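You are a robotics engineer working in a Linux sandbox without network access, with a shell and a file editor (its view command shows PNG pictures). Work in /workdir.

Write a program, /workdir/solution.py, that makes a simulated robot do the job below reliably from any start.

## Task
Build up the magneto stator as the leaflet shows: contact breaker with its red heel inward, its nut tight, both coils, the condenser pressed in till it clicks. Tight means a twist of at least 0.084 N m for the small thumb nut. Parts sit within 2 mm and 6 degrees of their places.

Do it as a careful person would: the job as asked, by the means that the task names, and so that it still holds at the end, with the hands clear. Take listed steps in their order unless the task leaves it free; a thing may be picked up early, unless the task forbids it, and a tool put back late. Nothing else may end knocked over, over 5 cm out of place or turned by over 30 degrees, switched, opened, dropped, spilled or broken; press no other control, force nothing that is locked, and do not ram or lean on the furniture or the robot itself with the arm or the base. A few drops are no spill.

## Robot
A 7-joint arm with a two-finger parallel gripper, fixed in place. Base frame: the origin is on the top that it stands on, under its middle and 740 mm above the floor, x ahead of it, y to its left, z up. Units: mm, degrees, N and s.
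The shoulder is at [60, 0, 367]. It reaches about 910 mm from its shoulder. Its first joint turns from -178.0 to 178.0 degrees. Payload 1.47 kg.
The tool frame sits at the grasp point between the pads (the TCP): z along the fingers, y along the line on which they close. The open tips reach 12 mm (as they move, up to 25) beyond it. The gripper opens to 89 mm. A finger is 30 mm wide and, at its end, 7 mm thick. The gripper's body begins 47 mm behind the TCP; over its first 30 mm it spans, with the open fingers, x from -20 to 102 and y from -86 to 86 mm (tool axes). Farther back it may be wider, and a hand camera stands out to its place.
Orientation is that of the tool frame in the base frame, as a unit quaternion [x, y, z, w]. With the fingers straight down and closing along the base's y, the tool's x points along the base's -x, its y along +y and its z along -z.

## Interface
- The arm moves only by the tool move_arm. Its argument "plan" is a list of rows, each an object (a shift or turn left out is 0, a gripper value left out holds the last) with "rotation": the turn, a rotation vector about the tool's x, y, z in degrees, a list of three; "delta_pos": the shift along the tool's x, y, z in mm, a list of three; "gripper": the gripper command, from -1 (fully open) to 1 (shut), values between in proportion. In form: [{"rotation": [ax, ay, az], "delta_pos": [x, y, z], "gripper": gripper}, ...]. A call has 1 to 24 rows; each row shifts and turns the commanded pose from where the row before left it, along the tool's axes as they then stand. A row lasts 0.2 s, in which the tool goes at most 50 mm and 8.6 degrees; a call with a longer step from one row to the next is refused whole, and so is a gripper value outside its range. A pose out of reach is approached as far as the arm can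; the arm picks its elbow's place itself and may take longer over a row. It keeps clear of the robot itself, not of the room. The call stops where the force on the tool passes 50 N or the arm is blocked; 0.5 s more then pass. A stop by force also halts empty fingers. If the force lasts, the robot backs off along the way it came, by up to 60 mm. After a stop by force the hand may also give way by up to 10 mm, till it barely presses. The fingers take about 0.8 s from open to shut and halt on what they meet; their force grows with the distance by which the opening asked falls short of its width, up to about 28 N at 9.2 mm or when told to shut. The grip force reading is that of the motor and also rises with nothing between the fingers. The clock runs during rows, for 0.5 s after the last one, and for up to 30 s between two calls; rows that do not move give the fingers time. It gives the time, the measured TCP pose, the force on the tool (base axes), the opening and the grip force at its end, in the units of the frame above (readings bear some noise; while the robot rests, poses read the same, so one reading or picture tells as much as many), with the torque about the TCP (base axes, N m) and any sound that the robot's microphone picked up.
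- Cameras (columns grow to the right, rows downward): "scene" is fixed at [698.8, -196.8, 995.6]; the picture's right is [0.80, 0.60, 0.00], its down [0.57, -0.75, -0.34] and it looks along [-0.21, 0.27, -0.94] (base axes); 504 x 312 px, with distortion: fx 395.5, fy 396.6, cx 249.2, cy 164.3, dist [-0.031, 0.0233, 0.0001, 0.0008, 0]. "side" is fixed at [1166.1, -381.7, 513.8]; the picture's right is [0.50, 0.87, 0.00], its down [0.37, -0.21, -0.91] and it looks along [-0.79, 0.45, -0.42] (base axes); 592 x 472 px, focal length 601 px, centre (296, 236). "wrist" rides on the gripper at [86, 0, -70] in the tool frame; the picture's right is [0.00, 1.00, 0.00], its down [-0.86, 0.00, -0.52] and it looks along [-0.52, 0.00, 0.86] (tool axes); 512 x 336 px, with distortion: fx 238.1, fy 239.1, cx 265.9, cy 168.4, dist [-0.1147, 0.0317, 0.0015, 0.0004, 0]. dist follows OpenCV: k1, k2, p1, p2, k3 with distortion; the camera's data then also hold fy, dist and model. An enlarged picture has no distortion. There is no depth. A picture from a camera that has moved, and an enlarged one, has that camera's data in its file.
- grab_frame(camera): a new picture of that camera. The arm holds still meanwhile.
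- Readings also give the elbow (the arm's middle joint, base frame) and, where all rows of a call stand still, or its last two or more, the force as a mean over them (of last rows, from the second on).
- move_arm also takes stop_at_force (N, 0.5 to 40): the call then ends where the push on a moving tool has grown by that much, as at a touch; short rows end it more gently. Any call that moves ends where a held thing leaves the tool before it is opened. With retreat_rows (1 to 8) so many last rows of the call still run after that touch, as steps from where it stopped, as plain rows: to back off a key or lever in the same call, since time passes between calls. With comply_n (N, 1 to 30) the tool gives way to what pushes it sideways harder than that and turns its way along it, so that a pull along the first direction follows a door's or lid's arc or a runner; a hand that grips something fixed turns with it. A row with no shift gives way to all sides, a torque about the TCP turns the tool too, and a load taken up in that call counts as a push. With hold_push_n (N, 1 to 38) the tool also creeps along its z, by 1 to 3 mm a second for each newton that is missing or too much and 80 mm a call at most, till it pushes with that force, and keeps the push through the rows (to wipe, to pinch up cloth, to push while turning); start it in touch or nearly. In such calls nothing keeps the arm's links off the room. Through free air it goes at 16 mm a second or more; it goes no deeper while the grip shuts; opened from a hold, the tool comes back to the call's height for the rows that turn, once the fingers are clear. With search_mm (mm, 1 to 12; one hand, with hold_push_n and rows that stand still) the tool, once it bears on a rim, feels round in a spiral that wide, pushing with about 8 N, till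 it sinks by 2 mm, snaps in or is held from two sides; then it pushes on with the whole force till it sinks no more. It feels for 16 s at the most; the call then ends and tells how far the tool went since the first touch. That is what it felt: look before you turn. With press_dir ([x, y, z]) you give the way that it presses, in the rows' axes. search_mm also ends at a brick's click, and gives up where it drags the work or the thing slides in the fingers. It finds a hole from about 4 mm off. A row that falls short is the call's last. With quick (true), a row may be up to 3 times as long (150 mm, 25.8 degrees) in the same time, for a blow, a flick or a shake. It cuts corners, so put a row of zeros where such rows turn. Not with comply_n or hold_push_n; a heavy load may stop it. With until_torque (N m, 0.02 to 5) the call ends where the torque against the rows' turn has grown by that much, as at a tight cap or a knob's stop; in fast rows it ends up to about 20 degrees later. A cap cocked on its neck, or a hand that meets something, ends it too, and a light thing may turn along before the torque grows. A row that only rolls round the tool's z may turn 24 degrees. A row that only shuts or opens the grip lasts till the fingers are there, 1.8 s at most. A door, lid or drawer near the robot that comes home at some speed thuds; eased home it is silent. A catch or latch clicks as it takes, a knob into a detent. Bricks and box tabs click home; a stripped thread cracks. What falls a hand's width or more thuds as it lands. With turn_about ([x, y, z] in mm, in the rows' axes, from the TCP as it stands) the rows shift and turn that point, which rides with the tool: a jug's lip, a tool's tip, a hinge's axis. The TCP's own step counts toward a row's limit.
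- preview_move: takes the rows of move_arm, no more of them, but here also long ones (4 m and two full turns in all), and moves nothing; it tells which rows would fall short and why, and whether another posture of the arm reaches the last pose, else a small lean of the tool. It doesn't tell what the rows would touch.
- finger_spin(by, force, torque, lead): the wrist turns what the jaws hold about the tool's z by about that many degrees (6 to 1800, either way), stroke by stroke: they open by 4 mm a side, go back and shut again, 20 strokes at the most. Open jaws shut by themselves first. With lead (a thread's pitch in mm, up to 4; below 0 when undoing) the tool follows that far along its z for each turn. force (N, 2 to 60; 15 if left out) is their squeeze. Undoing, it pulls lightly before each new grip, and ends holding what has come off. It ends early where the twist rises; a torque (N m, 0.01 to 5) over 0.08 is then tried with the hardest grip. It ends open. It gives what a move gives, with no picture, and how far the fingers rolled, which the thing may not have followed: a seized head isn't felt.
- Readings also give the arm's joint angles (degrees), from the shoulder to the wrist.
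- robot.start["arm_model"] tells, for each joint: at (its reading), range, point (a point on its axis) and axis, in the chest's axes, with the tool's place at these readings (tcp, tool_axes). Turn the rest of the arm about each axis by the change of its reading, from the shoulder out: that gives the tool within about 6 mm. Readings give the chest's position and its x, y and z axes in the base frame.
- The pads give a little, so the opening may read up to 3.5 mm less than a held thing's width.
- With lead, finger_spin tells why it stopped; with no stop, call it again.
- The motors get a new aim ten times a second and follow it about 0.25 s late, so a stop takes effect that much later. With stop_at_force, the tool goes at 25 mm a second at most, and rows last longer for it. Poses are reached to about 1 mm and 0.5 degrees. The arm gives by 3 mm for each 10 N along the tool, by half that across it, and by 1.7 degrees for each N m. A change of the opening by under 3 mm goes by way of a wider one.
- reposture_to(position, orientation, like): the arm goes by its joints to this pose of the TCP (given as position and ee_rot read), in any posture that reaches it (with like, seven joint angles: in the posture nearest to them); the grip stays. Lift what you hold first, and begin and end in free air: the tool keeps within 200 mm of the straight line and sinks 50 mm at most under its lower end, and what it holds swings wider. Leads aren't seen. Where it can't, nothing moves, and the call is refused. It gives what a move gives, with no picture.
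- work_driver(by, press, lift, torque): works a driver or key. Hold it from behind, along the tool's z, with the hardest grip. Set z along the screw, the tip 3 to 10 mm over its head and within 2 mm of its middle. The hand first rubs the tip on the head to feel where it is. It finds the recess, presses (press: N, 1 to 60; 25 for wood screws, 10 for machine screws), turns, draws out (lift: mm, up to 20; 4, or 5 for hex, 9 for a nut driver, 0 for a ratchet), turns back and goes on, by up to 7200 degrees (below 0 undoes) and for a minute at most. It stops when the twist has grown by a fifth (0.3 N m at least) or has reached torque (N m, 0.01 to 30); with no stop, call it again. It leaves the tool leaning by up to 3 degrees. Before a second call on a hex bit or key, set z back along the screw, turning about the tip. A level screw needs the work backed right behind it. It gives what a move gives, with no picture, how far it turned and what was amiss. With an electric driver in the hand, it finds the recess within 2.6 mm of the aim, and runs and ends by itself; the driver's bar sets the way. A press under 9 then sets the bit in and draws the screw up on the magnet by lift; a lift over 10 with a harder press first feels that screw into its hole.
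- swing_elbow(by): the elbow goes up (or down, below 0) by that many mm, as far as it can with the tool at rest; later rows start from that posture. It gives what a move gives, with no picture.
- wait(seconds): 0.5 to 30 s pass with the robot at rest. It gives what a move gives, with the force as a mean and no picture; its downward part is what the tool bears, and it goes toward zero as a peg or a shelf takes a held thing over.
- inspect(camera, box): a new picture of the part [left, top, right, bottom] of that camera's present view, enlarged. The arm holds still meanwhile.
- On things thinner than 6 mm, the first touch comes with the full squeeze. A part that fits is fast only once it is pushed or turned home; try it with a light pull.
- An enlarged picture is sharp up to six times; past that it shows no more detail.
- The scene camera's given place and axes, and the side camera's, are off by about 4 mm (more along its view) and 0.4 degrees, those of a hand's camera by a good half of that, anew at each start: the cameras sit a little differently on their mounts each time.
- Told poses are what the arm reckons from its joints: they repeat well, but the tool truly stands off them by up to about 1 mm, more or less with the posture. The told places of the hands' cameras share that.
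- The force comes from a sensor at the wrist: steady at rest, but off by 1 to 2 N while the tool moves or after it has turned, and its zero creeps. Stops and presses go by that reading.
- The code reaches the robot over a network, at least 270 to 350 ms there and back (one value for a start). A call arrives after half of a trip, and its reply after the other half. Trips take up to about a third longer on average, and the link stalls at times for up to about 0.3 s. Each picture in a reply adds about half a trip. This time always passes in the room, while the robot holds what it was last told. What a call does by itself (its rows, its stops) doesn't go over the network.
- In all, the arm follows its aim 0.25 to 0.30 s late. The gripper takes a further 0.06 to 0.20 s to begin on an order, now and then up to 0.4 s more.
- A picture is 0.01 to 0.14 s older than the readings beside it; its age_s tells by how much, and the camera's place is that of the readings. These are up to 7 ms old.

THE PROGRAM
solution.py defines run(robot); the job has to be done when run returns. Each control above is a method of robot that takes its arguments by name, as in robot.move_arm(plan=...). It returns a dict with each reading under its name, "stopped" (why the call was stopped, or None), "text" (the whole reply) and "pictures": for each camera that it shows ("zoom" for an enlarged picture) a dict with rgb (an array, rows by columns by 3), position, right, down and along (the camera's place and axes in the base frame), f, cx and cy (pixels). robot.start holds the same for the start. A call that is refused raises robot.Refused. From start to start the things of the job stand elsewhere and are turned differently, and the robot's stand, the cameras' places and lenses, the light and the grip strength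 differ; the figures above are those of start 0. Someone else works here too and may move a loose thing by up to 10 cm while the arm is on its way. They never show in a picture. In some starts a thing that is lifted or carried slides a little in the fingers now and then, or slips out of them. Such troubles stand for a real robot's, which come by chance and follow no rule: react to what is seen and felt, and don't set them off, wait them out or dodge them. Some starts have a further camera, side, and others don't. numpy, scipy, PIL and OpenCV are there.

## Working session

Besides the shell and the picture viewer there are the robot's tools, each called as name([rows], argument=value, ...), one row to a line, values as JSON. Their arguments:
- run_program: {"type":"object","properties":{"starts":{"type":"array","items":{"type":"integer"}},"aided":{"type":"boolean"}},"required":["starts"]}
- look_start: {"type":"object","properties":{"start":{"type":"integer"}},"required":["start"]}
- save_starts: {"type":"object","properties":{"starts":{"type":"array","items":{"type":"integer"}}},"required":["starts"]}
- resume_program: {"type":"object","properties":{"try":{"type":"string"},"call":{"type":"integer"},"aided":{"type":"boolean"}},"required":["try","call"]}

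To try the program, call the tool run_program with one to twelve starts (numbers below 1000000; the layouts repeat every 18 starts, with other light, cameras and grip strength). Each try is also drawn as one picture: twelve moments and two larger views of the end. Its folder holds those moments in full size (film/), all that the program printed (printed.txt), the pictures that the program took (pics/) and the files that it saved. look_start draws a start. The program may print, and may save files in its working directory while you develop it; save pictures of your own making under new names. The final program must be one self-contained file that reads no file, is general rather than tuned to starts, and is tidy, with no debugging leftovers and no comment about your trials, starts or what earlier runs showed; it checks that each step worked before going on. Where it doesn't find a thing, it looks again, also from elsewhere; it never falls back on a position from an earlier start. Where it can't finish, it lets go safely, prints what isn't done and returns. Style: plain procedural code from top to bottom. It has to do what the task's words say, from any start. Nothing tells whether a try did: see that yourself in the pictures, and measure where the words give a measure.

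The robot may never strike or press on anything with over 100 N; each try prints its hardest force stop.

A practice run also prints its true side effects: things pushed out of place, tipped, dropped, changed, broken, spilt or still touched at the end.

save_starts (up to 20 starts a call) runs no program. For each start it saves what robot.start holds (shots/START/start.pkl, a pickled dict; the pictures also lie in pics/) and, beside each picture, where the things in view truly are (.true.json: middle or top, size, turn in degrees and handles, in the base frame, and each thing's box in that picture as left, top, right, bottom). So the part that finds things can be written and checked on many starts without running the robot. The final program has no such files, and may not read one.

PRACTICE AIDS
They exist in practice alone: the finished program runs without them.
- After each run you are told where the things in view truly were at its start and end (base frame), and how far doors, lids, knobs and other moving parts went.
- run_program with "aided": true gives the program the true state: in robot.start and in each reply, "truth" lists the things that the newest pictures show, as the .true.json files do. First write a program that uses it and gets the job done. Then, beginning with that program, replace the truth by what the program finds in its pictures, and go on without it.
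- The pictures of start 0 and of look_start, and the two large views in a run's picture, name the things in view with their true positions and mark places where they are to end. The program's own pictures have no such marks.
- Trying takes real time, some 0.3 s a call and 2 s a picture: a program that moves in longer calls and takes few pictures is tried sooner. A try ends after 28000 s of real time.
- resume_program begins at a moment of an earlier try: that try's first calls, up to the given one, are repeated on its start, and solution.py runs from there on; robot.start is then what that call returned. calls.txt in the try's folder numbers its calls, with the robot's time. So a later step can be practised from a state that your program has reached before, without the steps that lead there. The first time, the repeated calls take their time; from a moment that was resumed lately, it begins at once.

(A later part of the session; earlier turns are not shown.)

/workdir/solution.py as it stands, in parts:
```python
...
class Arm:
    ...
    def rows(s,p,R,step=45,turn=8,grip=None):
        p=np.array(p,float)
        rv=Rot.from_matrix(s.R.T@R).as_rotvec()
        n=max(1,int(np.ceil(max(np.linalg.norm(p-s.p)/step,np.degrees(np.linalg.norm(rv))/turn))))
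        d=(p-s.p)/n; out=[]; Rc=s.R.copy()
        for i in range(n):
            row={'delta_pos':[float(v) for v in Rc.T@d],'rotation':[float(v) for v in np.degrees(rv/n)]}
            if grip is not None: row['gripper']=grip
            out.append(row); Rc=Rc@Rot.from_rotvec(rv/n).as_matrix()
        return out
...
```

```bash
cd /workdir; ls runs/002_start0 runs/002_start0/pics; cat runs/002_start0/calls.txt; head -c 3000 runs/002_start0/printed.txt
```

```text
runs/002_start0:
calls.txt
film
film.png
pics
printed.txt
solution.py

runs/002_start0/pics:
000_scene.json
000_scene.png
000_side.json
000_side.png
000_wrist.json
000_wrist.png
001_zoom.json
001_zoom.png
002_zoom.json
002_zoom.png
003_zoom.json
003_zoom.png
004_zoom.json
004_zoom.png
005_zoom.json
005_zoom.png
006_zoom.json
006_zoom.png
007_zoom.json
007_zoom.png
008_zoom.json
008_zoom.png
009_zoom.json
009_zoom.png
012_zoom.json
012_zoom.png
014_zoom.json
014_zoom.png
019_zoom.json
019_zoom.png
021_zoom.json
021_zoom.png
026_zoom.json
026_zoom.png
029_zoom.json
029_zoom.png
1 0.2 s inspect
2 0.7 s inspect
3 1.2 s inspect
4 1.7 s inspect
5 2.2 s inspect
6 2.9 s inspect
7 3.4 s inspect
8 3.9 s inspect
9 4.3 s inspect
10 7.0 s move_arm
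11 7.4 s inspect
12 8.8 s move_arm
13 9.2 s inspect
14 10.4 s move_arm
15 13.1 s move_arm
16 14.5 s move_arm
17 14.9 s inspect
18 16.4 s move_arm
19 16.8 s inspect
20 18.4 s move_arm
21 21.7 s move_arm
22 23.1 s move_arm
23 23.4 s inspect
24 25.1 s move_arm
25 25.4 s inspect
1.89 times; it has an f, cx and cy of its own {'position': array([1166.1, -381.7,  513.8]), 'right': array([0.4986, 0.8669, 0.    ]), 'down': array([ 0.3673, -0.2112, -0.9058]), 'along': array([-0.7852,  0.4516, -0.4237]), 'f': 1134.9, 'cx': 33.2, 'cy': 294.5, 'age_s': 0.036, 'rgb': (472, 592, 3)}
3.91 times; it has an f, cx and cy of its own {'position': array([ 698.8, -196.8,  995.6]), 'right': array([0.7968, 0.6043, 0.    ]), 'down': array([ 0.5675, -0.7482, -0.3437]), 'along': array([-0.2077,  0.2738, -0.9391]), 'f': 1546.5, 'cx': 315.4, 'cy': -2.7, 'age_s': 0.052, 'rgb': (313, 504, 3)}
go [507 -23 120] -> [506.9, -23.4, 119.2] [0.003, 1.0, 0.001, -0.002] [0.0, 0.2, 0.3] None [1.3, 18.0, -4.1, 133.4, 2.7, 29.0, 175.3]
time: 7.0
position: [506.9, -23.4, 119.2]
ee_rot: [0.003, 1.0, 0.001, -0.002]
wrist_force: [0.0, 0.2, 0.3]
ft_torque: [-0.03, 0.01, 0.01]
opening: 88.7
finger_force: 0.0
joint angles: [1.3, 18.0, -4.1, 133.4, 2.7, 29.0, 175.3]
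elbow: [199.9, -1.1, 629.9]
joints allow a turn about the tool's z of: [40.0, -360.0]
chest position: [-0.0, 0.1, 367.1]
chest axes: [[1.0, 0.0001, 0.0], [-0.0001, 1.0, 0.0], [0.0, 0.0, 1.0]] []
1.99 times; it has an f, cx and cy of its own {'position': array([421.9, -22.5, 189.1]), 'right': array([0.0036, 1.    , 0.0014]), 'down': array([ 0.857 , -0.0038,  0.5152]), 'along': array([ 5.152e-01, -7.000e-04, -8.570e-01]), 'f': 474.2, 'cx': 258.1, 'cy': 268.8, 'age_s': 0.037, 'rgb': (333, 512, 3)}
go [507 -23  80] -> [507.3, -23.0, 81.2] [-0.002, 1.0, -0.003, 0.003] [-0.1, 0.0, 0.4] None [7.7, 24.3, -9.5, 133.3, 9.2, 22.7, 170.2]
go [507 -23 120] -> [505.9, -22.3, 118.7] [-0.003, 1.0, 0.001, 0.0] [-0.2, -0.1, -0.2] None [12.3, 18.4, -14.5, 133.7, 9.6, 28.7, 169.8]
go [296  50 120] -> [297.9, 51.0, 121.3] [0.003, 1.0, 0.002, 0.001] [0.1, -0.3, 0.0] None [141.4, 25.2, -113.9, 171.1, 51.8, 29.8, 157.9]
go [296  50  70] -> [296.3, 49.9, 70.1] [0.0, 1.0, -0.002, -0.001] [-0.2, 0.1, 0.3] None [82.4, 11.7, -52.9, 168.1, 61.9, 10.5, 148.6]
go [296 123  70] -> [294.8, 122.9, 69.4] [0.0, 1.0, -0.003, -0.002] [0.1, -0.1, 0.2] None [93.3, 14.8, -50.1, 163.9, 59.2, 13.1, 165.6]
go [296 123 120] -> [296.1, 122.5, 120.5] [0.0, 1.0, 0.004, 0.001] [0.0, 0.1, -0.2] None [144.7, 24.2, -103.8, 166.5, 53.2, 30.2, 170.6]
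go [646  71 120] -> [646.1, 72.6, 121.0] [-0.002, 1.0, 0.0, -0.001] [0.0, 0.2, -0.2] None [49.2, 55.5, -54.2, 94.7, 51.7, 58.3, 157.1]
go [646  71  75] -> [645.8, 70.1, 74.3] [0.003, 1.0, 0.0, 0.0] [-0.2, 0.2, -0.2] None [46.8, 59.7, -50.2, 94.1, 54.9, 54.1, 155.9]
go [748 148  75] -> [747.5, 148.2, 74.8] [-0.002, 1.0, -0.002, -0.001] [-0.2, 0.1, -0.1] None [31.3, 77.4, -46.6, 48.2, 49.0, 69.4, 175.9]
```

View /workdir/runs/002_start0/film.png

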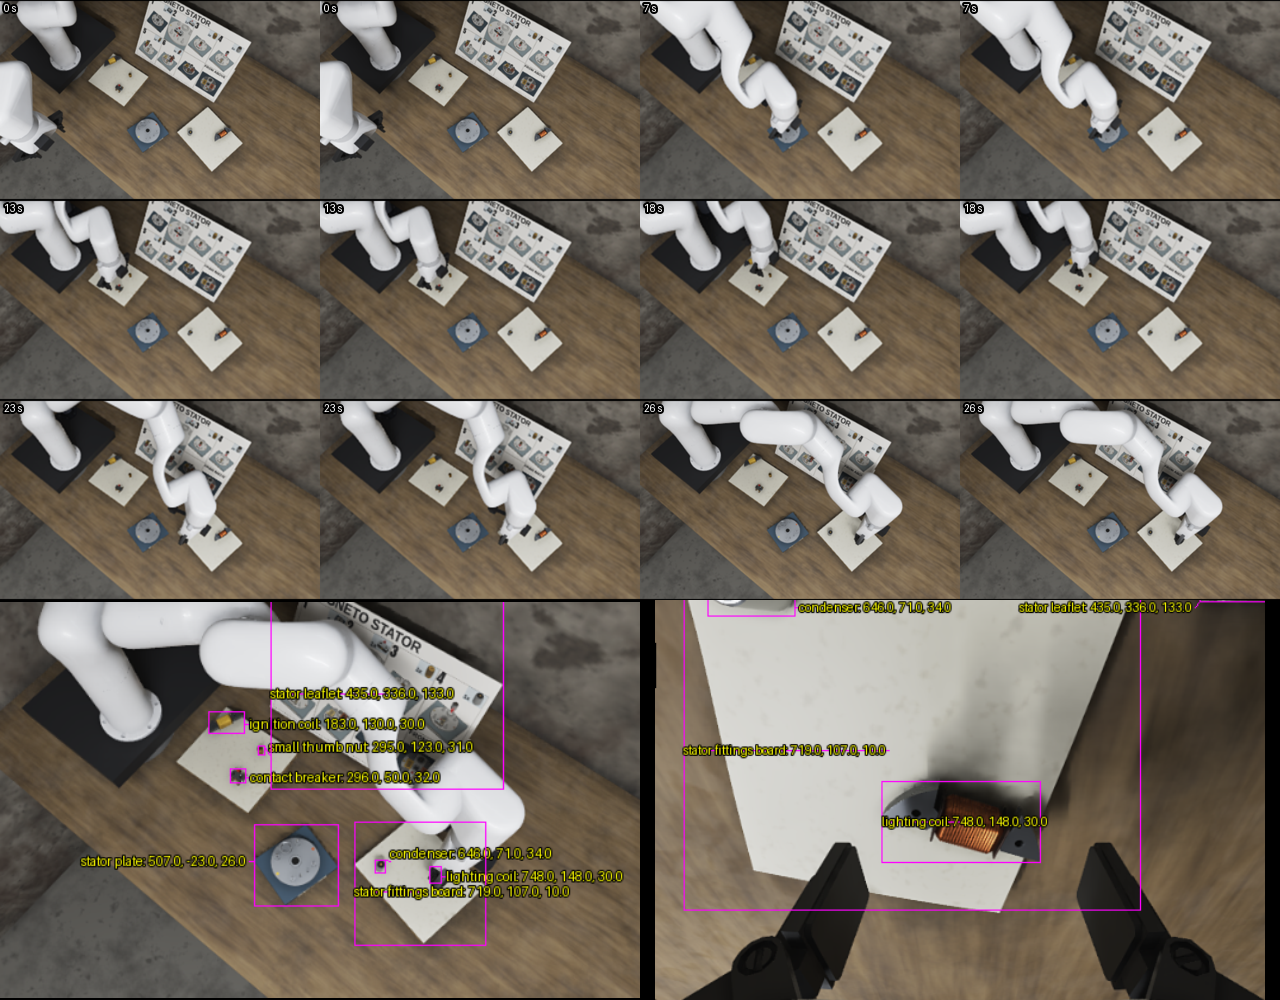

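```bash
cd /workdir; cat > mont.py <<'EOF'
import sys,cv2,numpy as np
out=sys.argv[1]; cols=int(sys.argv[2]); sc=float(sys.argv[3]); fs=sys.argv[4:]
ims=[cv2.imread(f) for f in fs]
h=max(i.shape[0] for i in ims); w=max(i.shape[1] for i in ims)
res=[]
for f,i in zip(fs,ims):
    o=np.zeros((h,w,3),np.uint8); o[:i.shape[0],:i.shape[1]]=i
    o=cv2.resize(o,None,fx=sc,fy=sc,interpolation=cv2.INTER_CUBIC if sc>1 else cv2.INTER_AREA)
    p=f.split('/'); cv2.putText(o,(p[-3]+'/' if len(p)>2 else '')+p[-1][:-4],(3,14),0,0.45,(0,255,0),1); res.append(o)
while len(res)%cols: res.append(np.zeros_like(res[0]))
cv2.imwrite(out,np.vstack([np.hstack(res[i:i+cols]) for i in range(0,len(res),cols)]))
EOF
P=runs/002_start0/pics; python3 mont.py my/a.png 2 1.3 $P/00[2345]_zoom.png; python3 mont.py my/b.png 2 1.2 $P/00[6789]_zoom.png;  python3 mont.py my/c.png 2 1.4 $P/0[12]*_zoom.png
```

```text
(no output)
```

View /workdir/my/a.png

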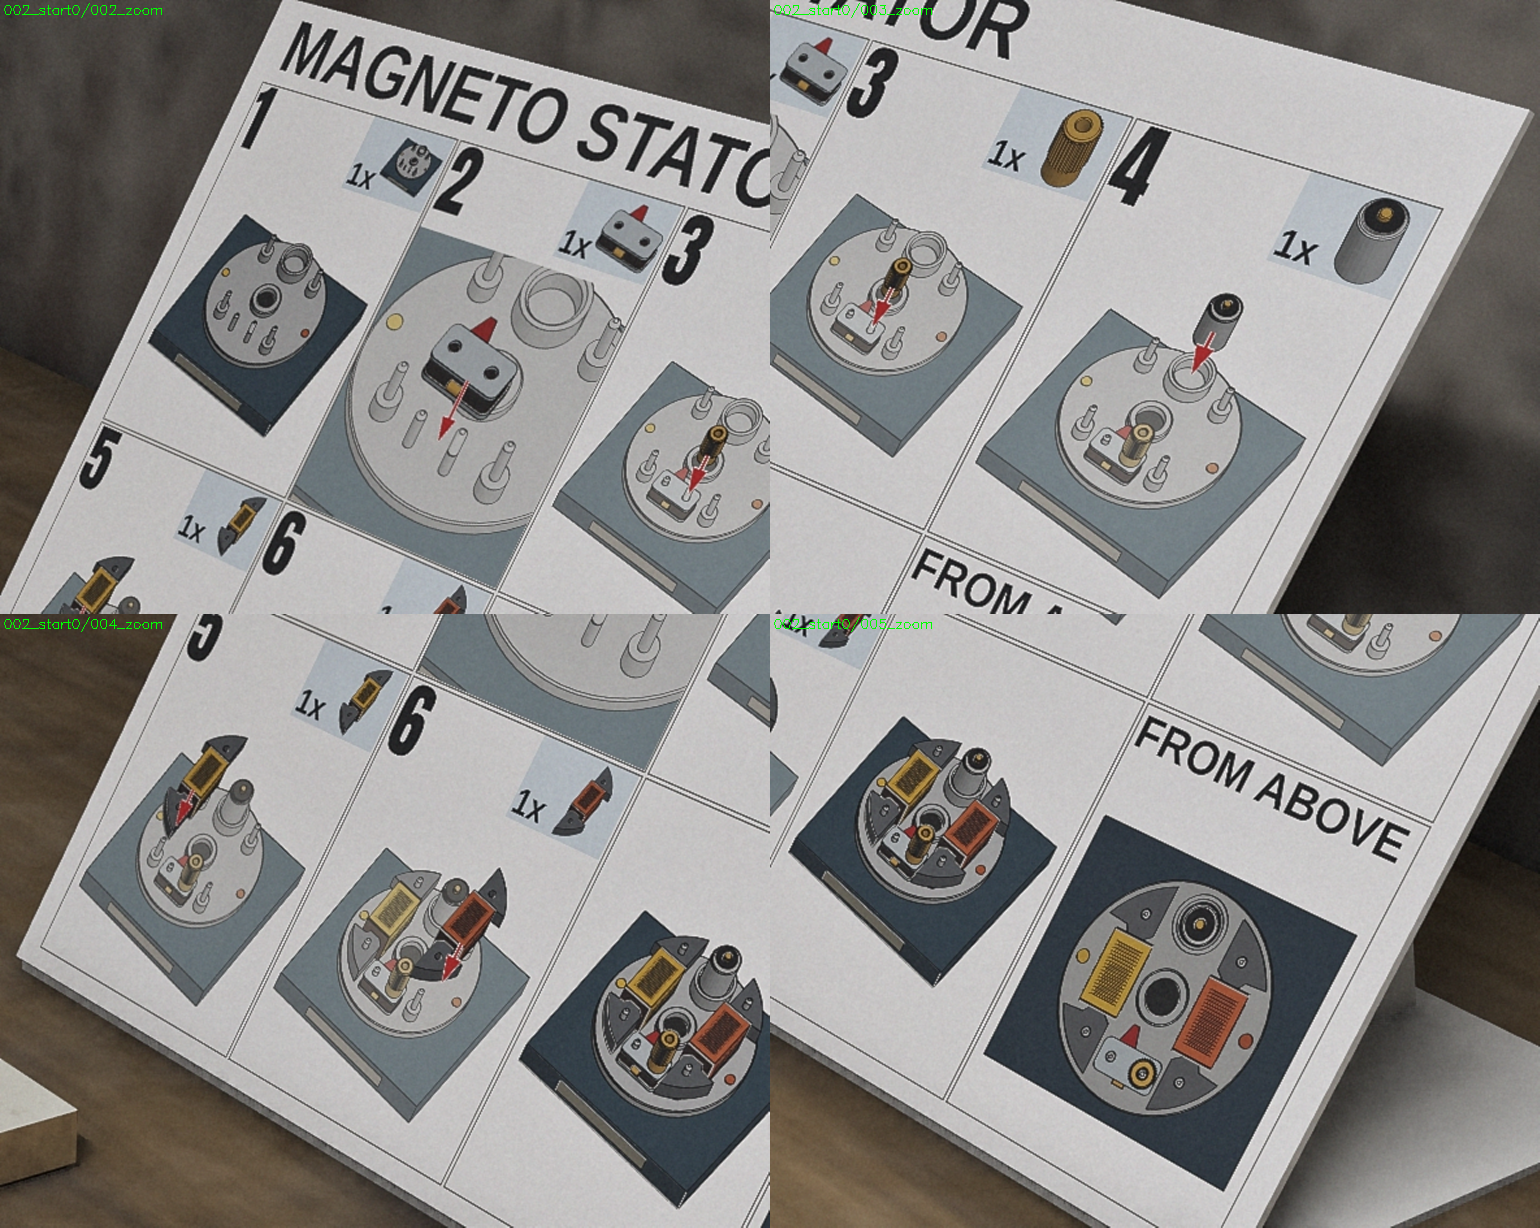

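View /workdir/my/b.png

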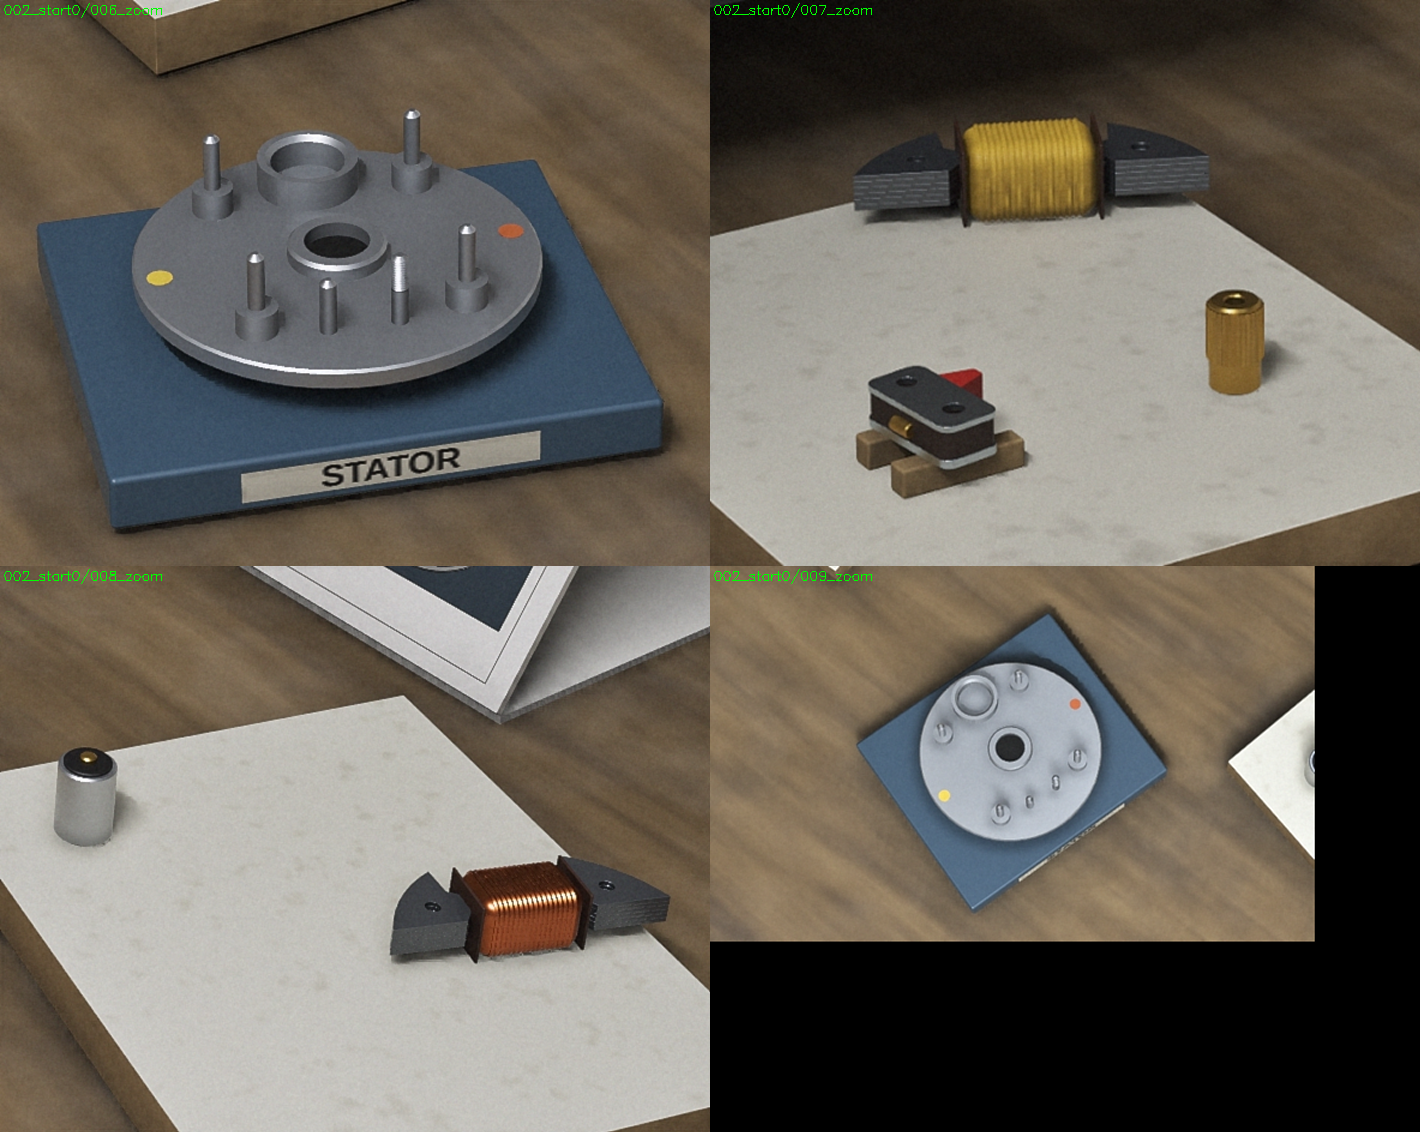

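View /workdir/my/c.png

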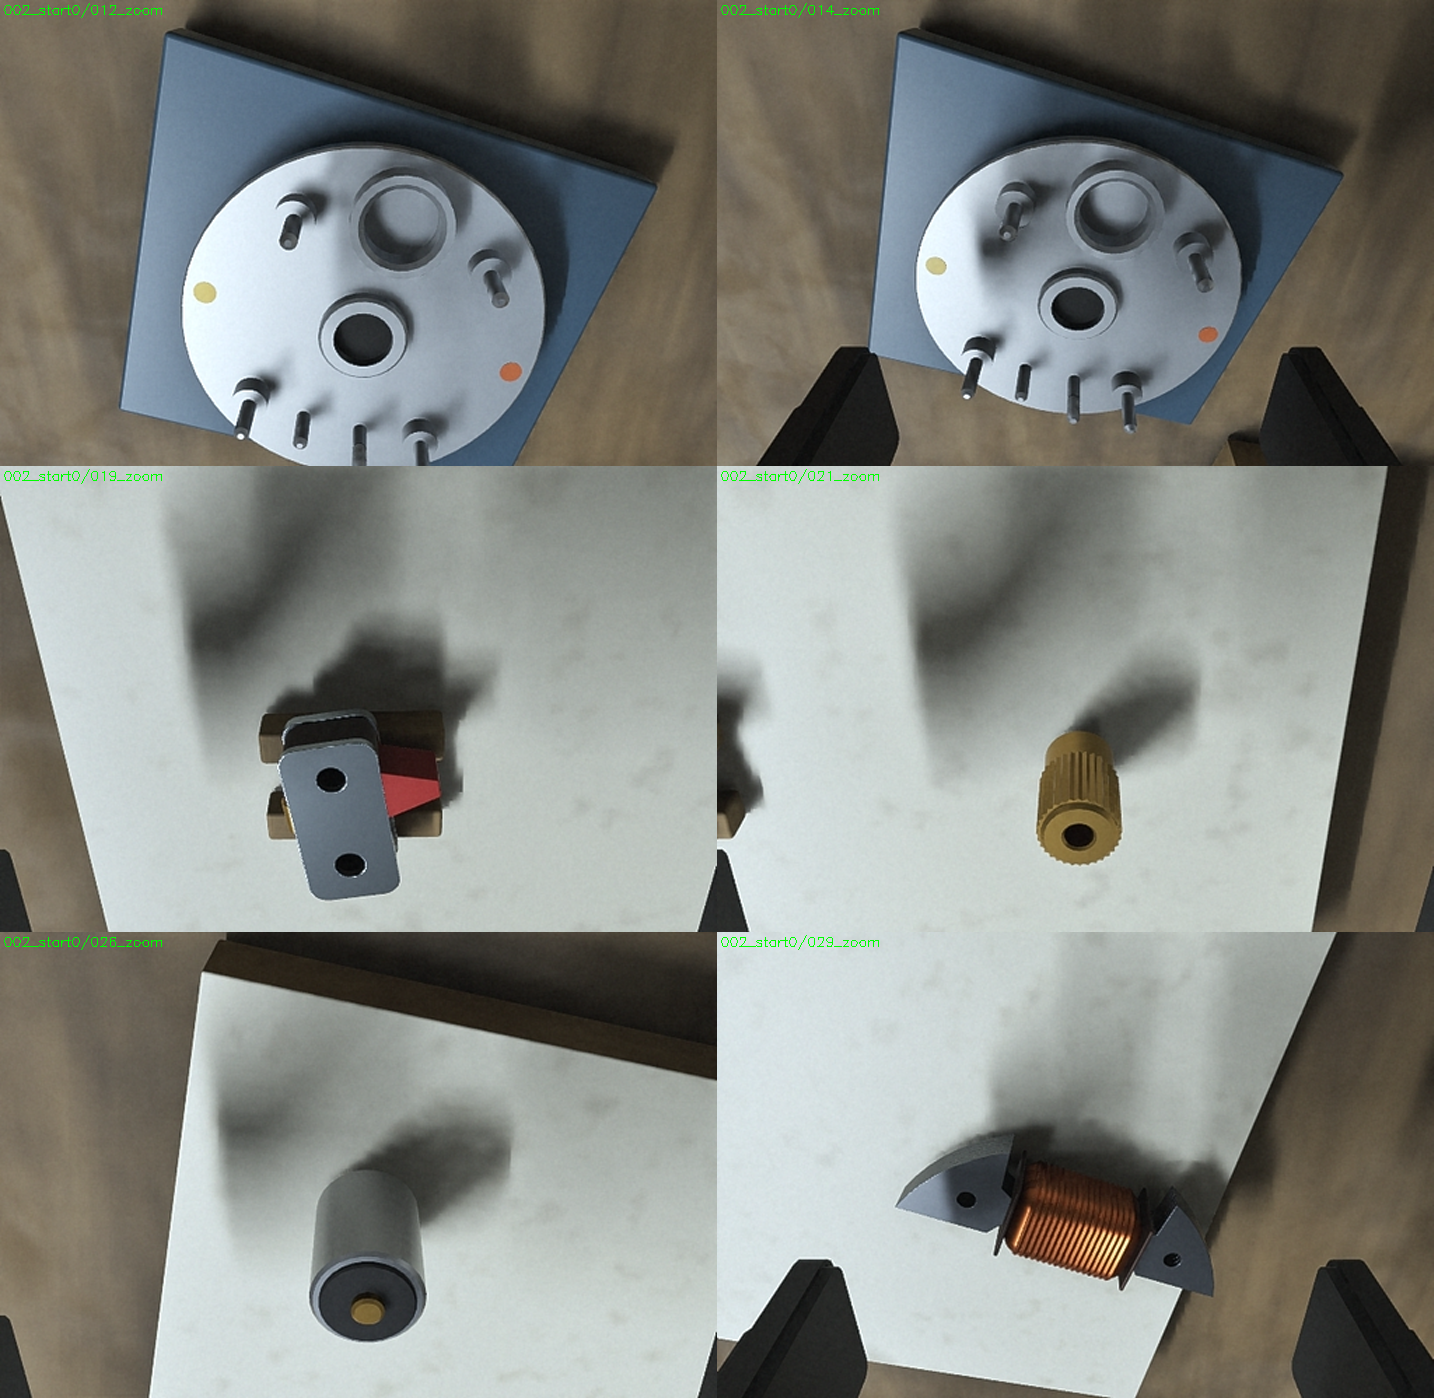

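```bash
cd /workdir; cat > lib1.py <<'EOF'
import numpy as np, cv2, pickle
from scipy.spatial.transform import Rotation as Rot
from scipy.optimize import least_squares
np.set_printoptions(precision=2,suppress=True,linewidth=150)
def down(yaw):
    c,s=np.cos(np.radians(yaw)),np.sin(np.radians(yaw))
    x=np.array([c,s,0.]); z=np.array([0,0,-1.]); return np.column_stack([x,np.cross(z,x),z])

def fk(m,chest,q):
    R=np.eye(3); t=np.zeros(3)
    for a,p,ax,qi in zip(m['at'],m['point'],m['axis'],q):
        Ri=Rot.from_rotvec(np.array(ax)/np.linalg.norm(ax)*np.radians(qi-a)).as_matrix()
        t=t+R@(np.array(p)-Ri@np.array(p)); R=R@Ri
    return R@np.array(m['tcp'])+t+chest, R@np.array(m['tool_axes']).T
def ik(m,chest,p,R):
    az=np.degrees(np.arctan2(p[1],p[0]-60)); yaw=np.degrees(np.arctan2(R[1,0],R[0,0]))
    q7=(az-yaw+180)%360-180
    def full(v): return [v[0],v[1],0,v[2],v[3],v[4],v[5]]
    def f(v):
        pp,RR=fk(m,chest,full(v)); return np.r_[pp-p,300*Rot.from_matrix(R.T@RR).as_rotvec()]
    s=least_squares(f,[az,15,130,0,35,q7]); return np.array(full(s.x)),np.abs(s.fun).max()

class Arm:
    def __init__(s,robot):
        s.r=robot; s.last=robot.start; s.sync(); s.m=robot.start.get('arm_model'); s.log=[]
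    def sync(s):
        s.p=np.array(s.last['position'],float); s.R=Rot.from_quat(s.last['ee_rot']).as_matrix()
    def rows(s,p,R,step=45,turn=8,grip=None):
        p=np.array(p,float)
        rv=Rot.from_matrix(s.R.T@R).as_rotvec()
        n=max(1,int(np.ceil(max(np.linalg.norm(p-s.p)/step,np.degrees(np.linalg.norm(rv))/turn))))
        d=(p-s.p)/n; out=[]; Rc=s.R.copy()
        for i in range(n):
            row={'delta_pos':[float(v) for v in Rc.T@d],'rotation':[float(v) for v in np.degrees(rv/n)]}
            if grip is not None: row['gripper']=grip
            out.append(row); Rc=Rc@Rot.from_rotvec(rv/n).as_matrix()
        return out
    def show(s,tag=''):
        l=s.last; R=Rot.from_quat(l['ee_rot']).as_matrix()
        print(tag,'t',l['time'],'cmd',s.p,'err',np.array(l['position'])-s.p,'rot',np.degrees(Rot.from_matrix(s.R.T@R).as_rotvec()),'F',l['wrist_force'],'T',l['ft_torque'],'op',l['opening'],l['finger_force'],l['stopped'],l['joint angles'])
    def go(s,p,R=None,step=45,turn=8,grip=None,still=0,**kw):
        R=s.R if R is None else R
        rows=s.rows(p,R,step,turn,grip)+[{}]*still
        for i in range(0,len(rows),24):
            s.last=s.r.move_arm(plan=rows[i:i+24],**kw)
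            if s.last['stopped']: break
        s.p=np.array(p,float); s.R=R
        s.show('go')
        if s.last['stopped']: s.sync()
        return s.last
    def repost(s,p,R):
        q,e=ik(s.m,np.array([0,0,367.]),np.array(p,float),R)
        s.last=s.r.reposture_to(position=[float(v) for v in p],orientation=[float(v) for v in Rot.from_matrix(R).as_quat()],like=[float(v) for v in q])
        s.p=np.array(p,float); s.R=R; print('like',q,e); s.show('repost')
    def look(s,tag,pt=None,size=None,cam='wrist'):
        if pt is None:
            r=s.r.grab_frame(camera=cam); pic=r['pictures'][cam]
        else:
            R=Rot.from_quat(s.last['ee_rot']).as_matrix(); t=R.T@(np.array(pt)-s.last['position'])-[86,0,-70]
            c=np.array([t[1],t@[-.856,0,-.517],t@[-.517,0,.856]]); x=c[:2]/c[2]; r2=x@x; x=x*(1-.1147*r2+.0317*r2*r2)
            u=238.1*x+[265.9,168.4]; h=size/2*238/c[2]
            box=[max(0,int(u[0]-h*1.5)),max(0,int(u[1]-h)),min(512,int(u[0]+h*1.5)),min(336,int(u[1]+h))]
            r=s.r.inspect(camera=cam,box=box); pic=r['pictures']['zoom']
        s.log.append(dict(tag=tag,pic=pic,read={k:v for k,v in s.last.items() if k!='pictures'},keys={k:v for k,v in r.items() if k!='pictures'}))
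        return pic
    def save(s): pickle.dump(s.log,open('log.pkl','wb'))
EOF
cat lib1.py > solution.py; cat >> solution.py <<'EOF'
def run(robot):
    a=Arm(robot)
    robot.inspect(camera='scene',box=[0,0,250,170])
    a.repost([507,-23,220],down(60))
    print(a.last['text'])
    a.go([507,-23,120])
    for k in range(2): a.go(a.p)
    for d in ([1,0,0],[1,0,0],[-1,0,0],[-1,0,0],[0,.5,0],[0,.5,0],[0,-.5,0],[0,-.5,0],[0,0,-1],[0,0,-1],[0,0,1],[0,0,1],[5,0,0],[-5,0,0],[0,5,0],[0,-5,0],[0,0,-5],[0,0,5]):
        a.go(a.p+d)
    a.last=robot.wait(seconds=2); a.show('wait')
    for yaw in (-136,-76,-16,44,104,164):
        c=np.array([507,-23,0.])
        if yaw==-136:
            a.go([507,-23,120],down(-40))
        a.go(c+[0,0,90],down(yaw)); a.look('plate',c+[0,0,35],95)
        a.go(c-down(yaw)[:,0]*60+[0,0,95],down(yaw)); a.look('plate',c+[0,0,35],115)
    a.go([507,-23,200],down(90))
    a.look('open')
    for g in (-0.5,0,0.3,0.5,0.7,1):
        a.go(a.p,grip=g,still=2); a.look('grip%g'%g,a.p+[0,0,-15],70)
    a.save()
EOF
```

```text
(no output)
```

run_program(starts=[0])

```text
start 0: the program ran to its end; ended at 83 s after 63 calls; force stops 0; side effects: none; picture: runs/003_start0/film.png
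truly, at the start (base frame, mm): stator plate middle [507.0, -23.0, 26.0], turned 74.0 degrees; ignition coil middle [183.0, 130.0, 30.0], turned 158.0 degrees; lighting coil middle [748.0, 148.0, 30.0], turned 160.0 degrees; contact breaker middle [296.0, 50.0, 32.0], turned 9.0 degrees; small thumb nut middle [295.0, 123.0, 31.0], turned 1.0 degrees; condenser middle [646.0, 71.0, 34.0], turned 173.0 degrees; stator parts board middle [261.0, 82.0, 14.0], turned 2.0 degrees
truly, at the end (base frame, mm): stator plate middle [507.0, -23.0, 26.0], turned 74.0 degrees; ignition coil middle [183.0, 130.0, 30.0], turned 158.0 degrees; lighting coil middle [748.0, 148.0, 30.0], turned 160.0 degrees; contact breaker middle [296.0, 50.0, 32.0], turned 9.0 degrees; small thumb nut middle [295.0, 123.0, 31.0], turned 1.0 degrees; condenser middle [646.0, 71.0, 34.0], turned 173.0 degrees; stator fittings board middle [719.0, 107.0, 10.0], turned -13.0 degrees; stator parts board middle [261.0, 82.0, 14.0], turned 2.0 degrees; stator leaflet middle [435.0, 336.0, 133.0], turned 2.0 degrees
-0.22 -0.04  0.6 ] rot [-0.08  0.24  0.1 ] F [-0.4, 0.4, -0.3] T [-0.08, -0.02, -0.03] op 88.7 0.0 None [9.2, 14.5, -9.0, 145.8, 6.1, 19.8, 10.7]
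go t 52.8 cmd [507. -23.  90.] err [0.3 0.  1.2] rot [-0.21 -0.09 -0.05] F [-0.2, 0.6, 0.1] T [-0.12, 0.01, -0.01] op 88.7 0.1 None [-5.6, 22.3, 2.4, 133.5, -2.6, 24.1, -45.0]
go t 54.6 cmd [463.84 -64.68  95.  ] err [-0.84 -0.02  0.6 ] rot [-0.3   0.13 -0.05] F [-0.3, -0.1, -0.1] T [-0.02, 0.0, -0.01] op 88.7 0.0 None [-11.2, 16.6, 1.9, 142.0, -1.7, 21.1, -51.9]
go t 57.6 cmd [507. -23.  90.] err [0.2 0.8 0.5] rot [ 0.    0.   -0.29] F [-0.2, 0.3, -0.1] T [-0.05, 0.0, 0.0] op 88.7 0.1 None [-17.9, 23.2, 13.8, 133.0, -12.9, 24.9, -97.8]
go t 59.5 cmd [521.52 -81.22  95.  ] err [-0.02 -0.38  1.2 ] rot [ 0.    0.   -0.13] F [0.2, 0.4, -0.2] T [-0.07, 0.06, -0.01] op 88.7 0.0 None [-24.1, 24.9, 13.2, 128.6, -11.9, 27.6, -105.6]
go t 62.5 cmd [507. -23.  90.] err [-0.6 -0.2  0.8] rot [ 0.08 -0.24 -0.13] F [-0.1, 0.0, -0.1] T [0.0, 0.0, 0.0] op 88.7 0.0 None [-28.8, 24.6, 23.8, 132.8, -22.8, 26.0, -150.4]
go t 64.3 cmd [564.68 -39.54  95.  ] err [-0.08  0.04  1.  ] rot [-0.02 -0.11  0.1 ] F [-0.3, 0.3, -0.3] T [-0.04, -0.04, 0.0] op 88.7 0.2 None [-27.9, 31.7, 23.2, 119.4, -22.5, 32.9, -152.6]
go t 67.8 cmd [507. -23. 200.] err [-0.3 -0.4  1.3] rot [ 0.24 -0.08 -0.16] F [-0.1, 0.2, -0.1] T [-0.06, 0.01, -0.01] op 88.7 0.1 None [-21.8, 7.1, 18.9, 131.5, -3.5, 42.1, -90.5]
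go t 70.2 cmd [507. -23. 200.] err [0.5 0.1 1.4] rot [ 0.08 -0.08 -0.16] F [-0.2, 0.4, -0.4] T [-0.08, 0.0, -0.01] op 66.9 0.0 None [-21.7, 7.1, 18.9, 131.4, -3.6, 42.1, -90.3]
go t 72.6 cmd [507. -23. 200.] err [0.5 0.1 1.4] rot [ 0.08 -0.08 -0.16] F [-0.1, 0.7, -0.3] T [-0.12, 0.03, -0.01] op 44.1 0.0 None [-21.7, 7.1, 18.9, 131.4, -3.6, 42.0, -90.3]
go t 75.0 cmd [507. -23. 200.] err [0.5 0.1 1.3] rot [ 0.08 -0.08 -0.16] F [-0.3, 0.3, -0.1] T [-0.07, -0.01, -0.01] op 30.8 0.0 None [-21.7, 7.1, 18.9, 131.4, -3.6, 42.0, -90.3]
go t 77.2 cmd [507. -23. 200.] err [0.5 0.1 1.3] rot [ 0.08 -0.08 -0.16] F [-0.1, 0.3, -0.2] T [-0.07, 0.02, -0.01] op 22.0 0.2 None [-21.7, 7.1, 18.9, 131.4, -3.6, 42.0, -90.3]
go t 79.5 cmd [507. -23. 200.] err [0.5 0.1 1.2] rot [ 0.08 -0.08 -0.16] F [-0.3, 0.2, 0.2] T [-0.06, -0.02, -0.01] op 12.7 0.1 None [-21.7, 7.1, 18.9, 131.4, -3.6, 42.0, -90.3]
go t 82.0 cmd [507. -23. 200.] err [0.5 0.1 1.2] rot [ 0.24 -0.08 -0.16] F [-0.1, 0.1, 0.0] T [-0.04, 0.02, -0.02] op 0.0 22.6 None [-21.7, 7.1, 18.9, 131.4, -3.6, 42.0, -90.3]
```

```bash
cd /workdir; head -48 runs/003_start0/printed.txt | cut -c1-230; ls runs/003_start0 runs/003_start0/pics; P=runs/003_start0/pics; L=($(ls $P/*_zoom.png)); python3 mont.py my/a.png 3 1 ${L[@]:1:12};  python3 mont.py my/b.png 3 1 ${L[0]} $(ls $P/*_wrist.png|tail -1) ${L[@]:13:6}
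```

```text
like [ -2.95   4.45   0.   130.72   0.01  44.83 -62.95] 2.2737367544323206e-13
repost t 5.3 cmd [507. -23. 220.] err [ 0.2  0.3 -0.4] rot [ 0.02 -0.26 -0.16] F [-0.1, 0.2, 0.0] T [-0.06, 0.02, -0.01] op 88.7 0.0 None [-4.5, 4.6, 1.7, 130.6, -0.4, 45.0, -62.7]
time: 5.3
position: [507.2, -22.7, 219.6]
ee_rot: [0.865, 0.501, -0.002, 0.001]
wrist_force: [-0.1, 0.2, 0.0]
ft_torque: [-0.06, 0.02, -0.01]
opening: 88.7
finger_force: 0.0
joint angles: [-4.5, 4.6, 1.7, 130.6, -0.4, 45.0, -62.7]
elbow: [135.9, -4.1, 654.9]
chest position: [-0.0, 0.1, 367.1]
chest axes: [[1.0, 0.0, 0.0], [0.0, 1.0, 0.0], [0.0, 0.0, 1.0]]
go t 6.8 cmd [507. -23. 120.] err [-0.6  0.  -0.5] rot [ 0.17 -0.3  -0.1 ] F [-0.5, -0.3, -0.2] T [0.02, -0.03, -0.01] op 88.7 0.1 None [-4.5, 17.8, 1.5, 133.5, -1.4, 29.0, -61.9]
go t 7.8 cmd [507. -23. 120.] err [-0.6  0.1 -0.1] rot [-0.04 -0.16 -0.1 ] F [-0.3, 0.1, 0.0] T [-0.04, -0.01, -0.01] op 88.7 0.1 None [-4.5, 17.7, 1.5, 133.6, -1.4, 28.9, -61.9]
go t 9.0 cmd [507. -23. 120.] err [-0.6  0.  -0.1] rot [-0.04 -0.16 -0.1 ] F [-0.2, 0.3, 0.1] T [-0.07, 0.01, -0.01] op 88.7 0.0 None [-4.5, 17.7, 1.5, 133.6, -1.4, 28.9, -61.9]
go t 10.1 cmd [508. -23. 120.] err [-0.2 -0.3 -0.1] rot [-0.04 -0.16 -0.1 ] F [-0.2, 0.4, -0.2] T [-0.09, 0.0, -0.01] op 88.7 0.0 None [-4.5, 17.9, 1.5, 133.3, -1.4, 29.0, -61.9]
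go t 11.1 cmd [509. -23. 120.] err [-0.4  0.2  0. ] rot [-0.04 -0.16 -0.1 ] F [-0.5, 0.0, 0.3] T [-0.03, -0.04, -0.01] op 88.7 0.1 None [-4.4, 18.0, 1.5, 133.1, -1.4, 29.0, -61.8]
go t 12.2 cmd [508. -23. 120.] err [ 0.6  0.3 -0.1] rot [-0.04 -0.16 -0.1 ] F [-0.3, 0.3, 0.1] T [-0.08, -0.02, -0.01] op 88.7 0.1 None [-4.4, 18.0, 1.5, 133.1, -1.4, 29.0, -61.8]
go t 13.3 cmd [507. -23. 120.] err [ 0.3  0.6 -0.2] rot [-0.04 -0.16 -0.1 ] F [-0.1, 0.6, -0.1] T [-0.12, 0.02, -0.01] op 88.7 0.1 None [-4.4, 17.8, 1.5, 133.4, -1.4, 28.9, -61.8]
go t 14.4 cmd [507.  -22.5 120. ] err [ 0.3  0.1 -0.2] rot [-0.04 -0.16 -0.1 ] F [0.0, 0.4, 0.1] T [-0.08, 0.03, -0.02] op 88.7 0.1 None [-4.4, 17.8, 1.5, 133.4, -1.4, 28.9, -61.8]
go t 15.4 cmd [507. -22. 120.] err [ 0.3 -0.4 -0.2] rot [-0.04 -0.16 -0.1 ] F [0.0, 0.6, -0.1] T [-0.12, 0.03, -0.01] op 88.7 0.1 None [-4.4, 17.8, 1.5, 133.4, -1.4, 28.9, -61.8]
go t 16.5 cmd [507.  -22.5 120. ] err [ 0.3  0.1 -0.2] rot [-0.04 -0.16 -0.1 ] F [0.0, 0.3, 0.1] T [-0.08, 0.04, -0.01] op 88.7 0.0 None [-4.4, 17.8, 1.5, 133.4, -1.4, 28.9, -61.8]
go t 17.6 cmd [507. -23. 120.] err [ 0.3  0.6 -0.2] rot [-0.04 -0.16 -0.1 ] F [-0.1, 0.1, -0.1] T [-0.05, 0.02, -0.02] op 88.7 0.1 None [-4.4, 17.8, 1.5, 133.4, -1.4, 28.9, -61.8]
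go t 18.7 cmd [507. -23. 119.] err [ 0.3  0.5 -0.4] rot [-0.04 -0.16 -0.1 ] F [-0.3, 0.3, -0.1] T [-0.08, -0.01, -0.02] op 88.7 0.1 None [-4.4, 18.0, 1.5, 133.4, -1.4, 28.7, -61.8]
go t 19.8 cmd [507. -23. 118.] err [ 0.   0.6 -0.6] rot [-0.04 -0.16 -0.1 ] F [-0.1, 0.5, -0.2] T [-0.1, 0.02, -0.02] op 88.7 0.1 None [-4.4, 18.2, 1.5, 133.4, -1.4, 28.6, -61.8]
go t 21.0 cmd [507. -23. 119.] err [-0.2  0.5 -0.1] rot [-0.04 -0.16 -0.  ] F [-0.3, 0.3, -0.1] T [-0.08, 0.0, -0.02] op 88.7 0.0 None [-4.5, 17.9, 1.5, 133.5, -1.4, 28.7, -61.8]
go t 22.0 cmd [507. -23. 120.] err [-0.1  0.3  0. ] rot [-0.04 -0.16 -0.1 ] F [-0.2, 0.2, 0.0] T [-0.06, 0.01, -0.01] op 88.7 0.1 None [-4.5, 17.8, 1.6, 133.5, -1.4, 28.9, -61.8]
go t 23.1 cmd [512. -23. 120.] err [0.2 0.2 0. ] rot [ 0.11 -0.2  -0.1 ] F [-0.3, 0.3, -0.1] T [-0.08, -0.01, -0.02] op 88.7 0.0 None [-4.5, 18.5, 1.6, 132.3, -1.4, 29.4, -61.8]
go t 24.2 cmd [507. -23. 120.] err [-0.4 -0.3  0. ] rot [-0.04 -0.16 -0.  ] F [-0.2, 0.5, 0.2] T [-0.1, 0.02, -0.01] op 88.7 0.0 None [-4.6, 17.8, 1.6, 133.5, -1.4, 28.8, -61.9]
go t 25.2 cmd [507. -18. 120.] err [ 0.6 -0.1  0.1] rot [-0.04 -0.16 -0.1 ] F [-0.2, 0.2, 0.2] T [-0.07, 0.01, -0.02] op 88.7 0.0 None [-4.0, 17.8, 1.7, 133.4, -1.5, 28.9, -61.2]
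go t 26.4 cmd [507. -23. 120.] err [-0.1  0.2 -0.1] rot [-0.04 -0.16 -0.1 ] F [-0.4, 0.0, -0.2] T [-0.03, -0.02, -0.02] op 88.7 0.1 None [-4.6, 17.8, 1.6, 133.5, -1.4, 28.9, -61.9]
go t 27.4 cmd [507. -23. 115.] err [ 0.3  0.4 -0.1] rot [-0.04 -0.16 -0.1 ] F [-0.3, 0.2, 0.2] T [-0.06, -0.01, -0.01] op 88.7 0.1 None [-4.5, 18.6, 1.6, 133.4, -1.5, 28.1, -61.8]
go t 28.6 cmd [507. -23. 120.] err [-0.4  0.4  0. ] rot [-0.04 -0.16 -0.1 ] F [0.2, 0.2, -0.2] T [-0.05, 0.08, -0.02] op 88.7 0.0 None [-4.6, 17.7, 1.6, 133.6, -1.4, 28.9, -61.8]
wait t 31.4 cmd [507. -23. 120.] err [-0.3  0.4 -0.1] rot [-0.04 -0.16 -0.1 ] F [0.0, 0.4, 0.1] T [-0.09, 0.04, -0.02] op 88.7 0.1 None [-4.6, 17.8, 1.6, 133.5, -1.4, 28.9, -61.8]
go t 34.9 cmd [507. -23. 120.] err [ 0.   0.3 -0.1] rot [ 0.15  0.07 -0.12] F [0.0, 0.4, -0.1] T [-0.09, 0.04, -0.02] op 88.7 0.0 None [14.9, 18.6, -17.0, 133.5, 11.3, 28.9, 28.7]
go t 38.4 cmd [507. -23.  90.] err [-0.4  0.1  0. ] rot [ 0.04 -0.11  0.06] F [-0.1, 0.3, -0.1] T [-0.05, 0.01, 0.0] op 88.7 0.1 None [30.7, 26.8, -31.1, 132.1, 30.2, 27.7, 111.3]
go t 40.1 cmd [550.16  18.68  95.  ] err [-0.26  0.32 -0.1 ] rot [ 0.    0.   -0.05] F [-0.2, 0.2, 0.1] T [-0.04, -0.02, 0.0] op 88.7 0.0 None [33.2, 31.6, -30.2, 122.5, 29.1, 32.8, 117.7]
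go t 43.1 cmd [507. -23.  90.] err [-0.3  0.1  0.7] rot [ 0.16  0.02 -0.13] F [-0.2, 0.2, 0.2] T [-0.07, 0.01, -0.01] op 88.7 0.1 None [18.4, 23.9, -19.6, 133.0, 18.5, 25.4, 59.6]
go t 44.9 cmd [492.48  35.22  95.  ] err [-0.38 -0.52  0.9 ] rot [0.07 0.09 0.19] F [-0.1, 0.5, 0.1] T [-0.09, 0.02, 0.0] op 88.7 0.1 None [26.1, 21.2, -19.7, 136.2, 16.7, 24.6, 68.6]
go t 48.0 cmd [507. -23.  90.] err [0.4 0.2 0.7] rot [-0.1   0.13 -0.13] F [-0.2, 0.3, -0.2] T [-0.07, 0.02, -0.02] op 88.7 0.1 None [6.2, 22.7, -8.3, 133.2, 7.5, 24.5, 7.6]
go t 49.9 cmd [449.32  -6.46  95.  ] err [-0.22 -0.04  0.6 ] rot [-0.08  0.24  0.1 ] F [-0.4, 0.4, -0.3] T [-0.08, -0.02, -0.03] op 88.7 0.0 None [9.2, 14.5, -9.0, 145.8, 6.1, 19.8, 10.7]
go t 52.8 cmd [507. -23.  90.] err [0.3 0.  1.2] rot [-0.21 -0.09 -0.05] F [-0.2, 0.6, 0.1] T [-0.12, 0.01, -0.01] op 88.7 0.1 None [-5.6, 22.3, 2.4, 133.5, -2.6, 24.1, -45.0]
go t 54.6 cmd [463.84 -64.68  95.  ] err [-0.84 -0.02  0.6 ] rot [-0.3   0.13 -0.05] F [-0.3, -0.1, -0.1] T [-0.02, 0.0, -0.01] op 88.7 0.0 None [-11.2, 16.6, 1.9, 142.0, -1.7, 21.1, -51.9]
go t 57.6 cmd [507. -23.  90.] err [0.2 0.8 0.5] rot [ 0.    0.   -0.29] F [-0.2, 0.3, -0.1] T [-0.05, 0.0, 0.0] op 88.7 0.1 None [-17.9, 23.2, 13.8, 133.0, -12.9, 24.9, -97.8]
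go t 59.5 cmd [521.52 -81.22  95.  ] err [-0.02 -0.38  1.2 ] rot [ 0.    0.   -0.13] F [0.2, 0.4, -0.2] T [-0.07, 0.06, -0.01] op 88.7 0.0 None [-24.1, 24.9, 13.2, 128.6, -11.9, 27.6, -105.6]
go t 62.5 cmd [507. -23.  90.] err [-0.6 -0.2  0.8] rot [ 0.08 -0.24 -0.13] F [-0.1, 0.0, -0.1] T [0.0, 0.0, 0.0] op 88.7 0.0 None [-28.8, 24.6, 23.8, 132.8, -22.8, 26.0, -150.4]
go t 64.3 cmd [564.68 -39.54  95.  ] err [-0.08  0.04  1.  ] rot [-0.02 -0.11  0.1 ] F [-0.3, 0.3, -0.3] T [-0.04, -0.04, 0.0] op 88.7 0.2 None [-27.9, 31.7, 23.2, 119.4, -22.5, 32.9, -152.6]
runs/003_start0:
calls.txt
film
film.png
log.pkl
pics
printed.txt
solution.py

runs/003_start0/pics:
000_scene.json
000_scene.png
000_side.json
000_side.png
000_wrist.json
000_wrist.png
001_zoom.json
001_zoom.png
033_zoom.json
033_zoom.png
036_zoom.json
036_zoom.png
038_zoom.json
038_zoom.png
040_zoom.json
040_zoom.png
043_zoom.json
043_zoom.png
045_zoom.json
045_zoom.png
048_zoom.json
048_zoom.png
050_zoom.json
050_zoom.png
052_zoom.json
052_zoom.png
055_zoom.json
055_zoom.png
057_zoom.json
057_zoom.png
060_zoom.json
060_zoom.png
062_wrist.json
062_wrist.png
065_zoom.json
065_zoom.png
067_zoom.json
067_zoom.png
069_zoom.json
069_zoom.png
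072_zoom.json
072_zoom.png
074_zoom.json
074_zoom.png
077_zoom.json
077_zoom.png
```

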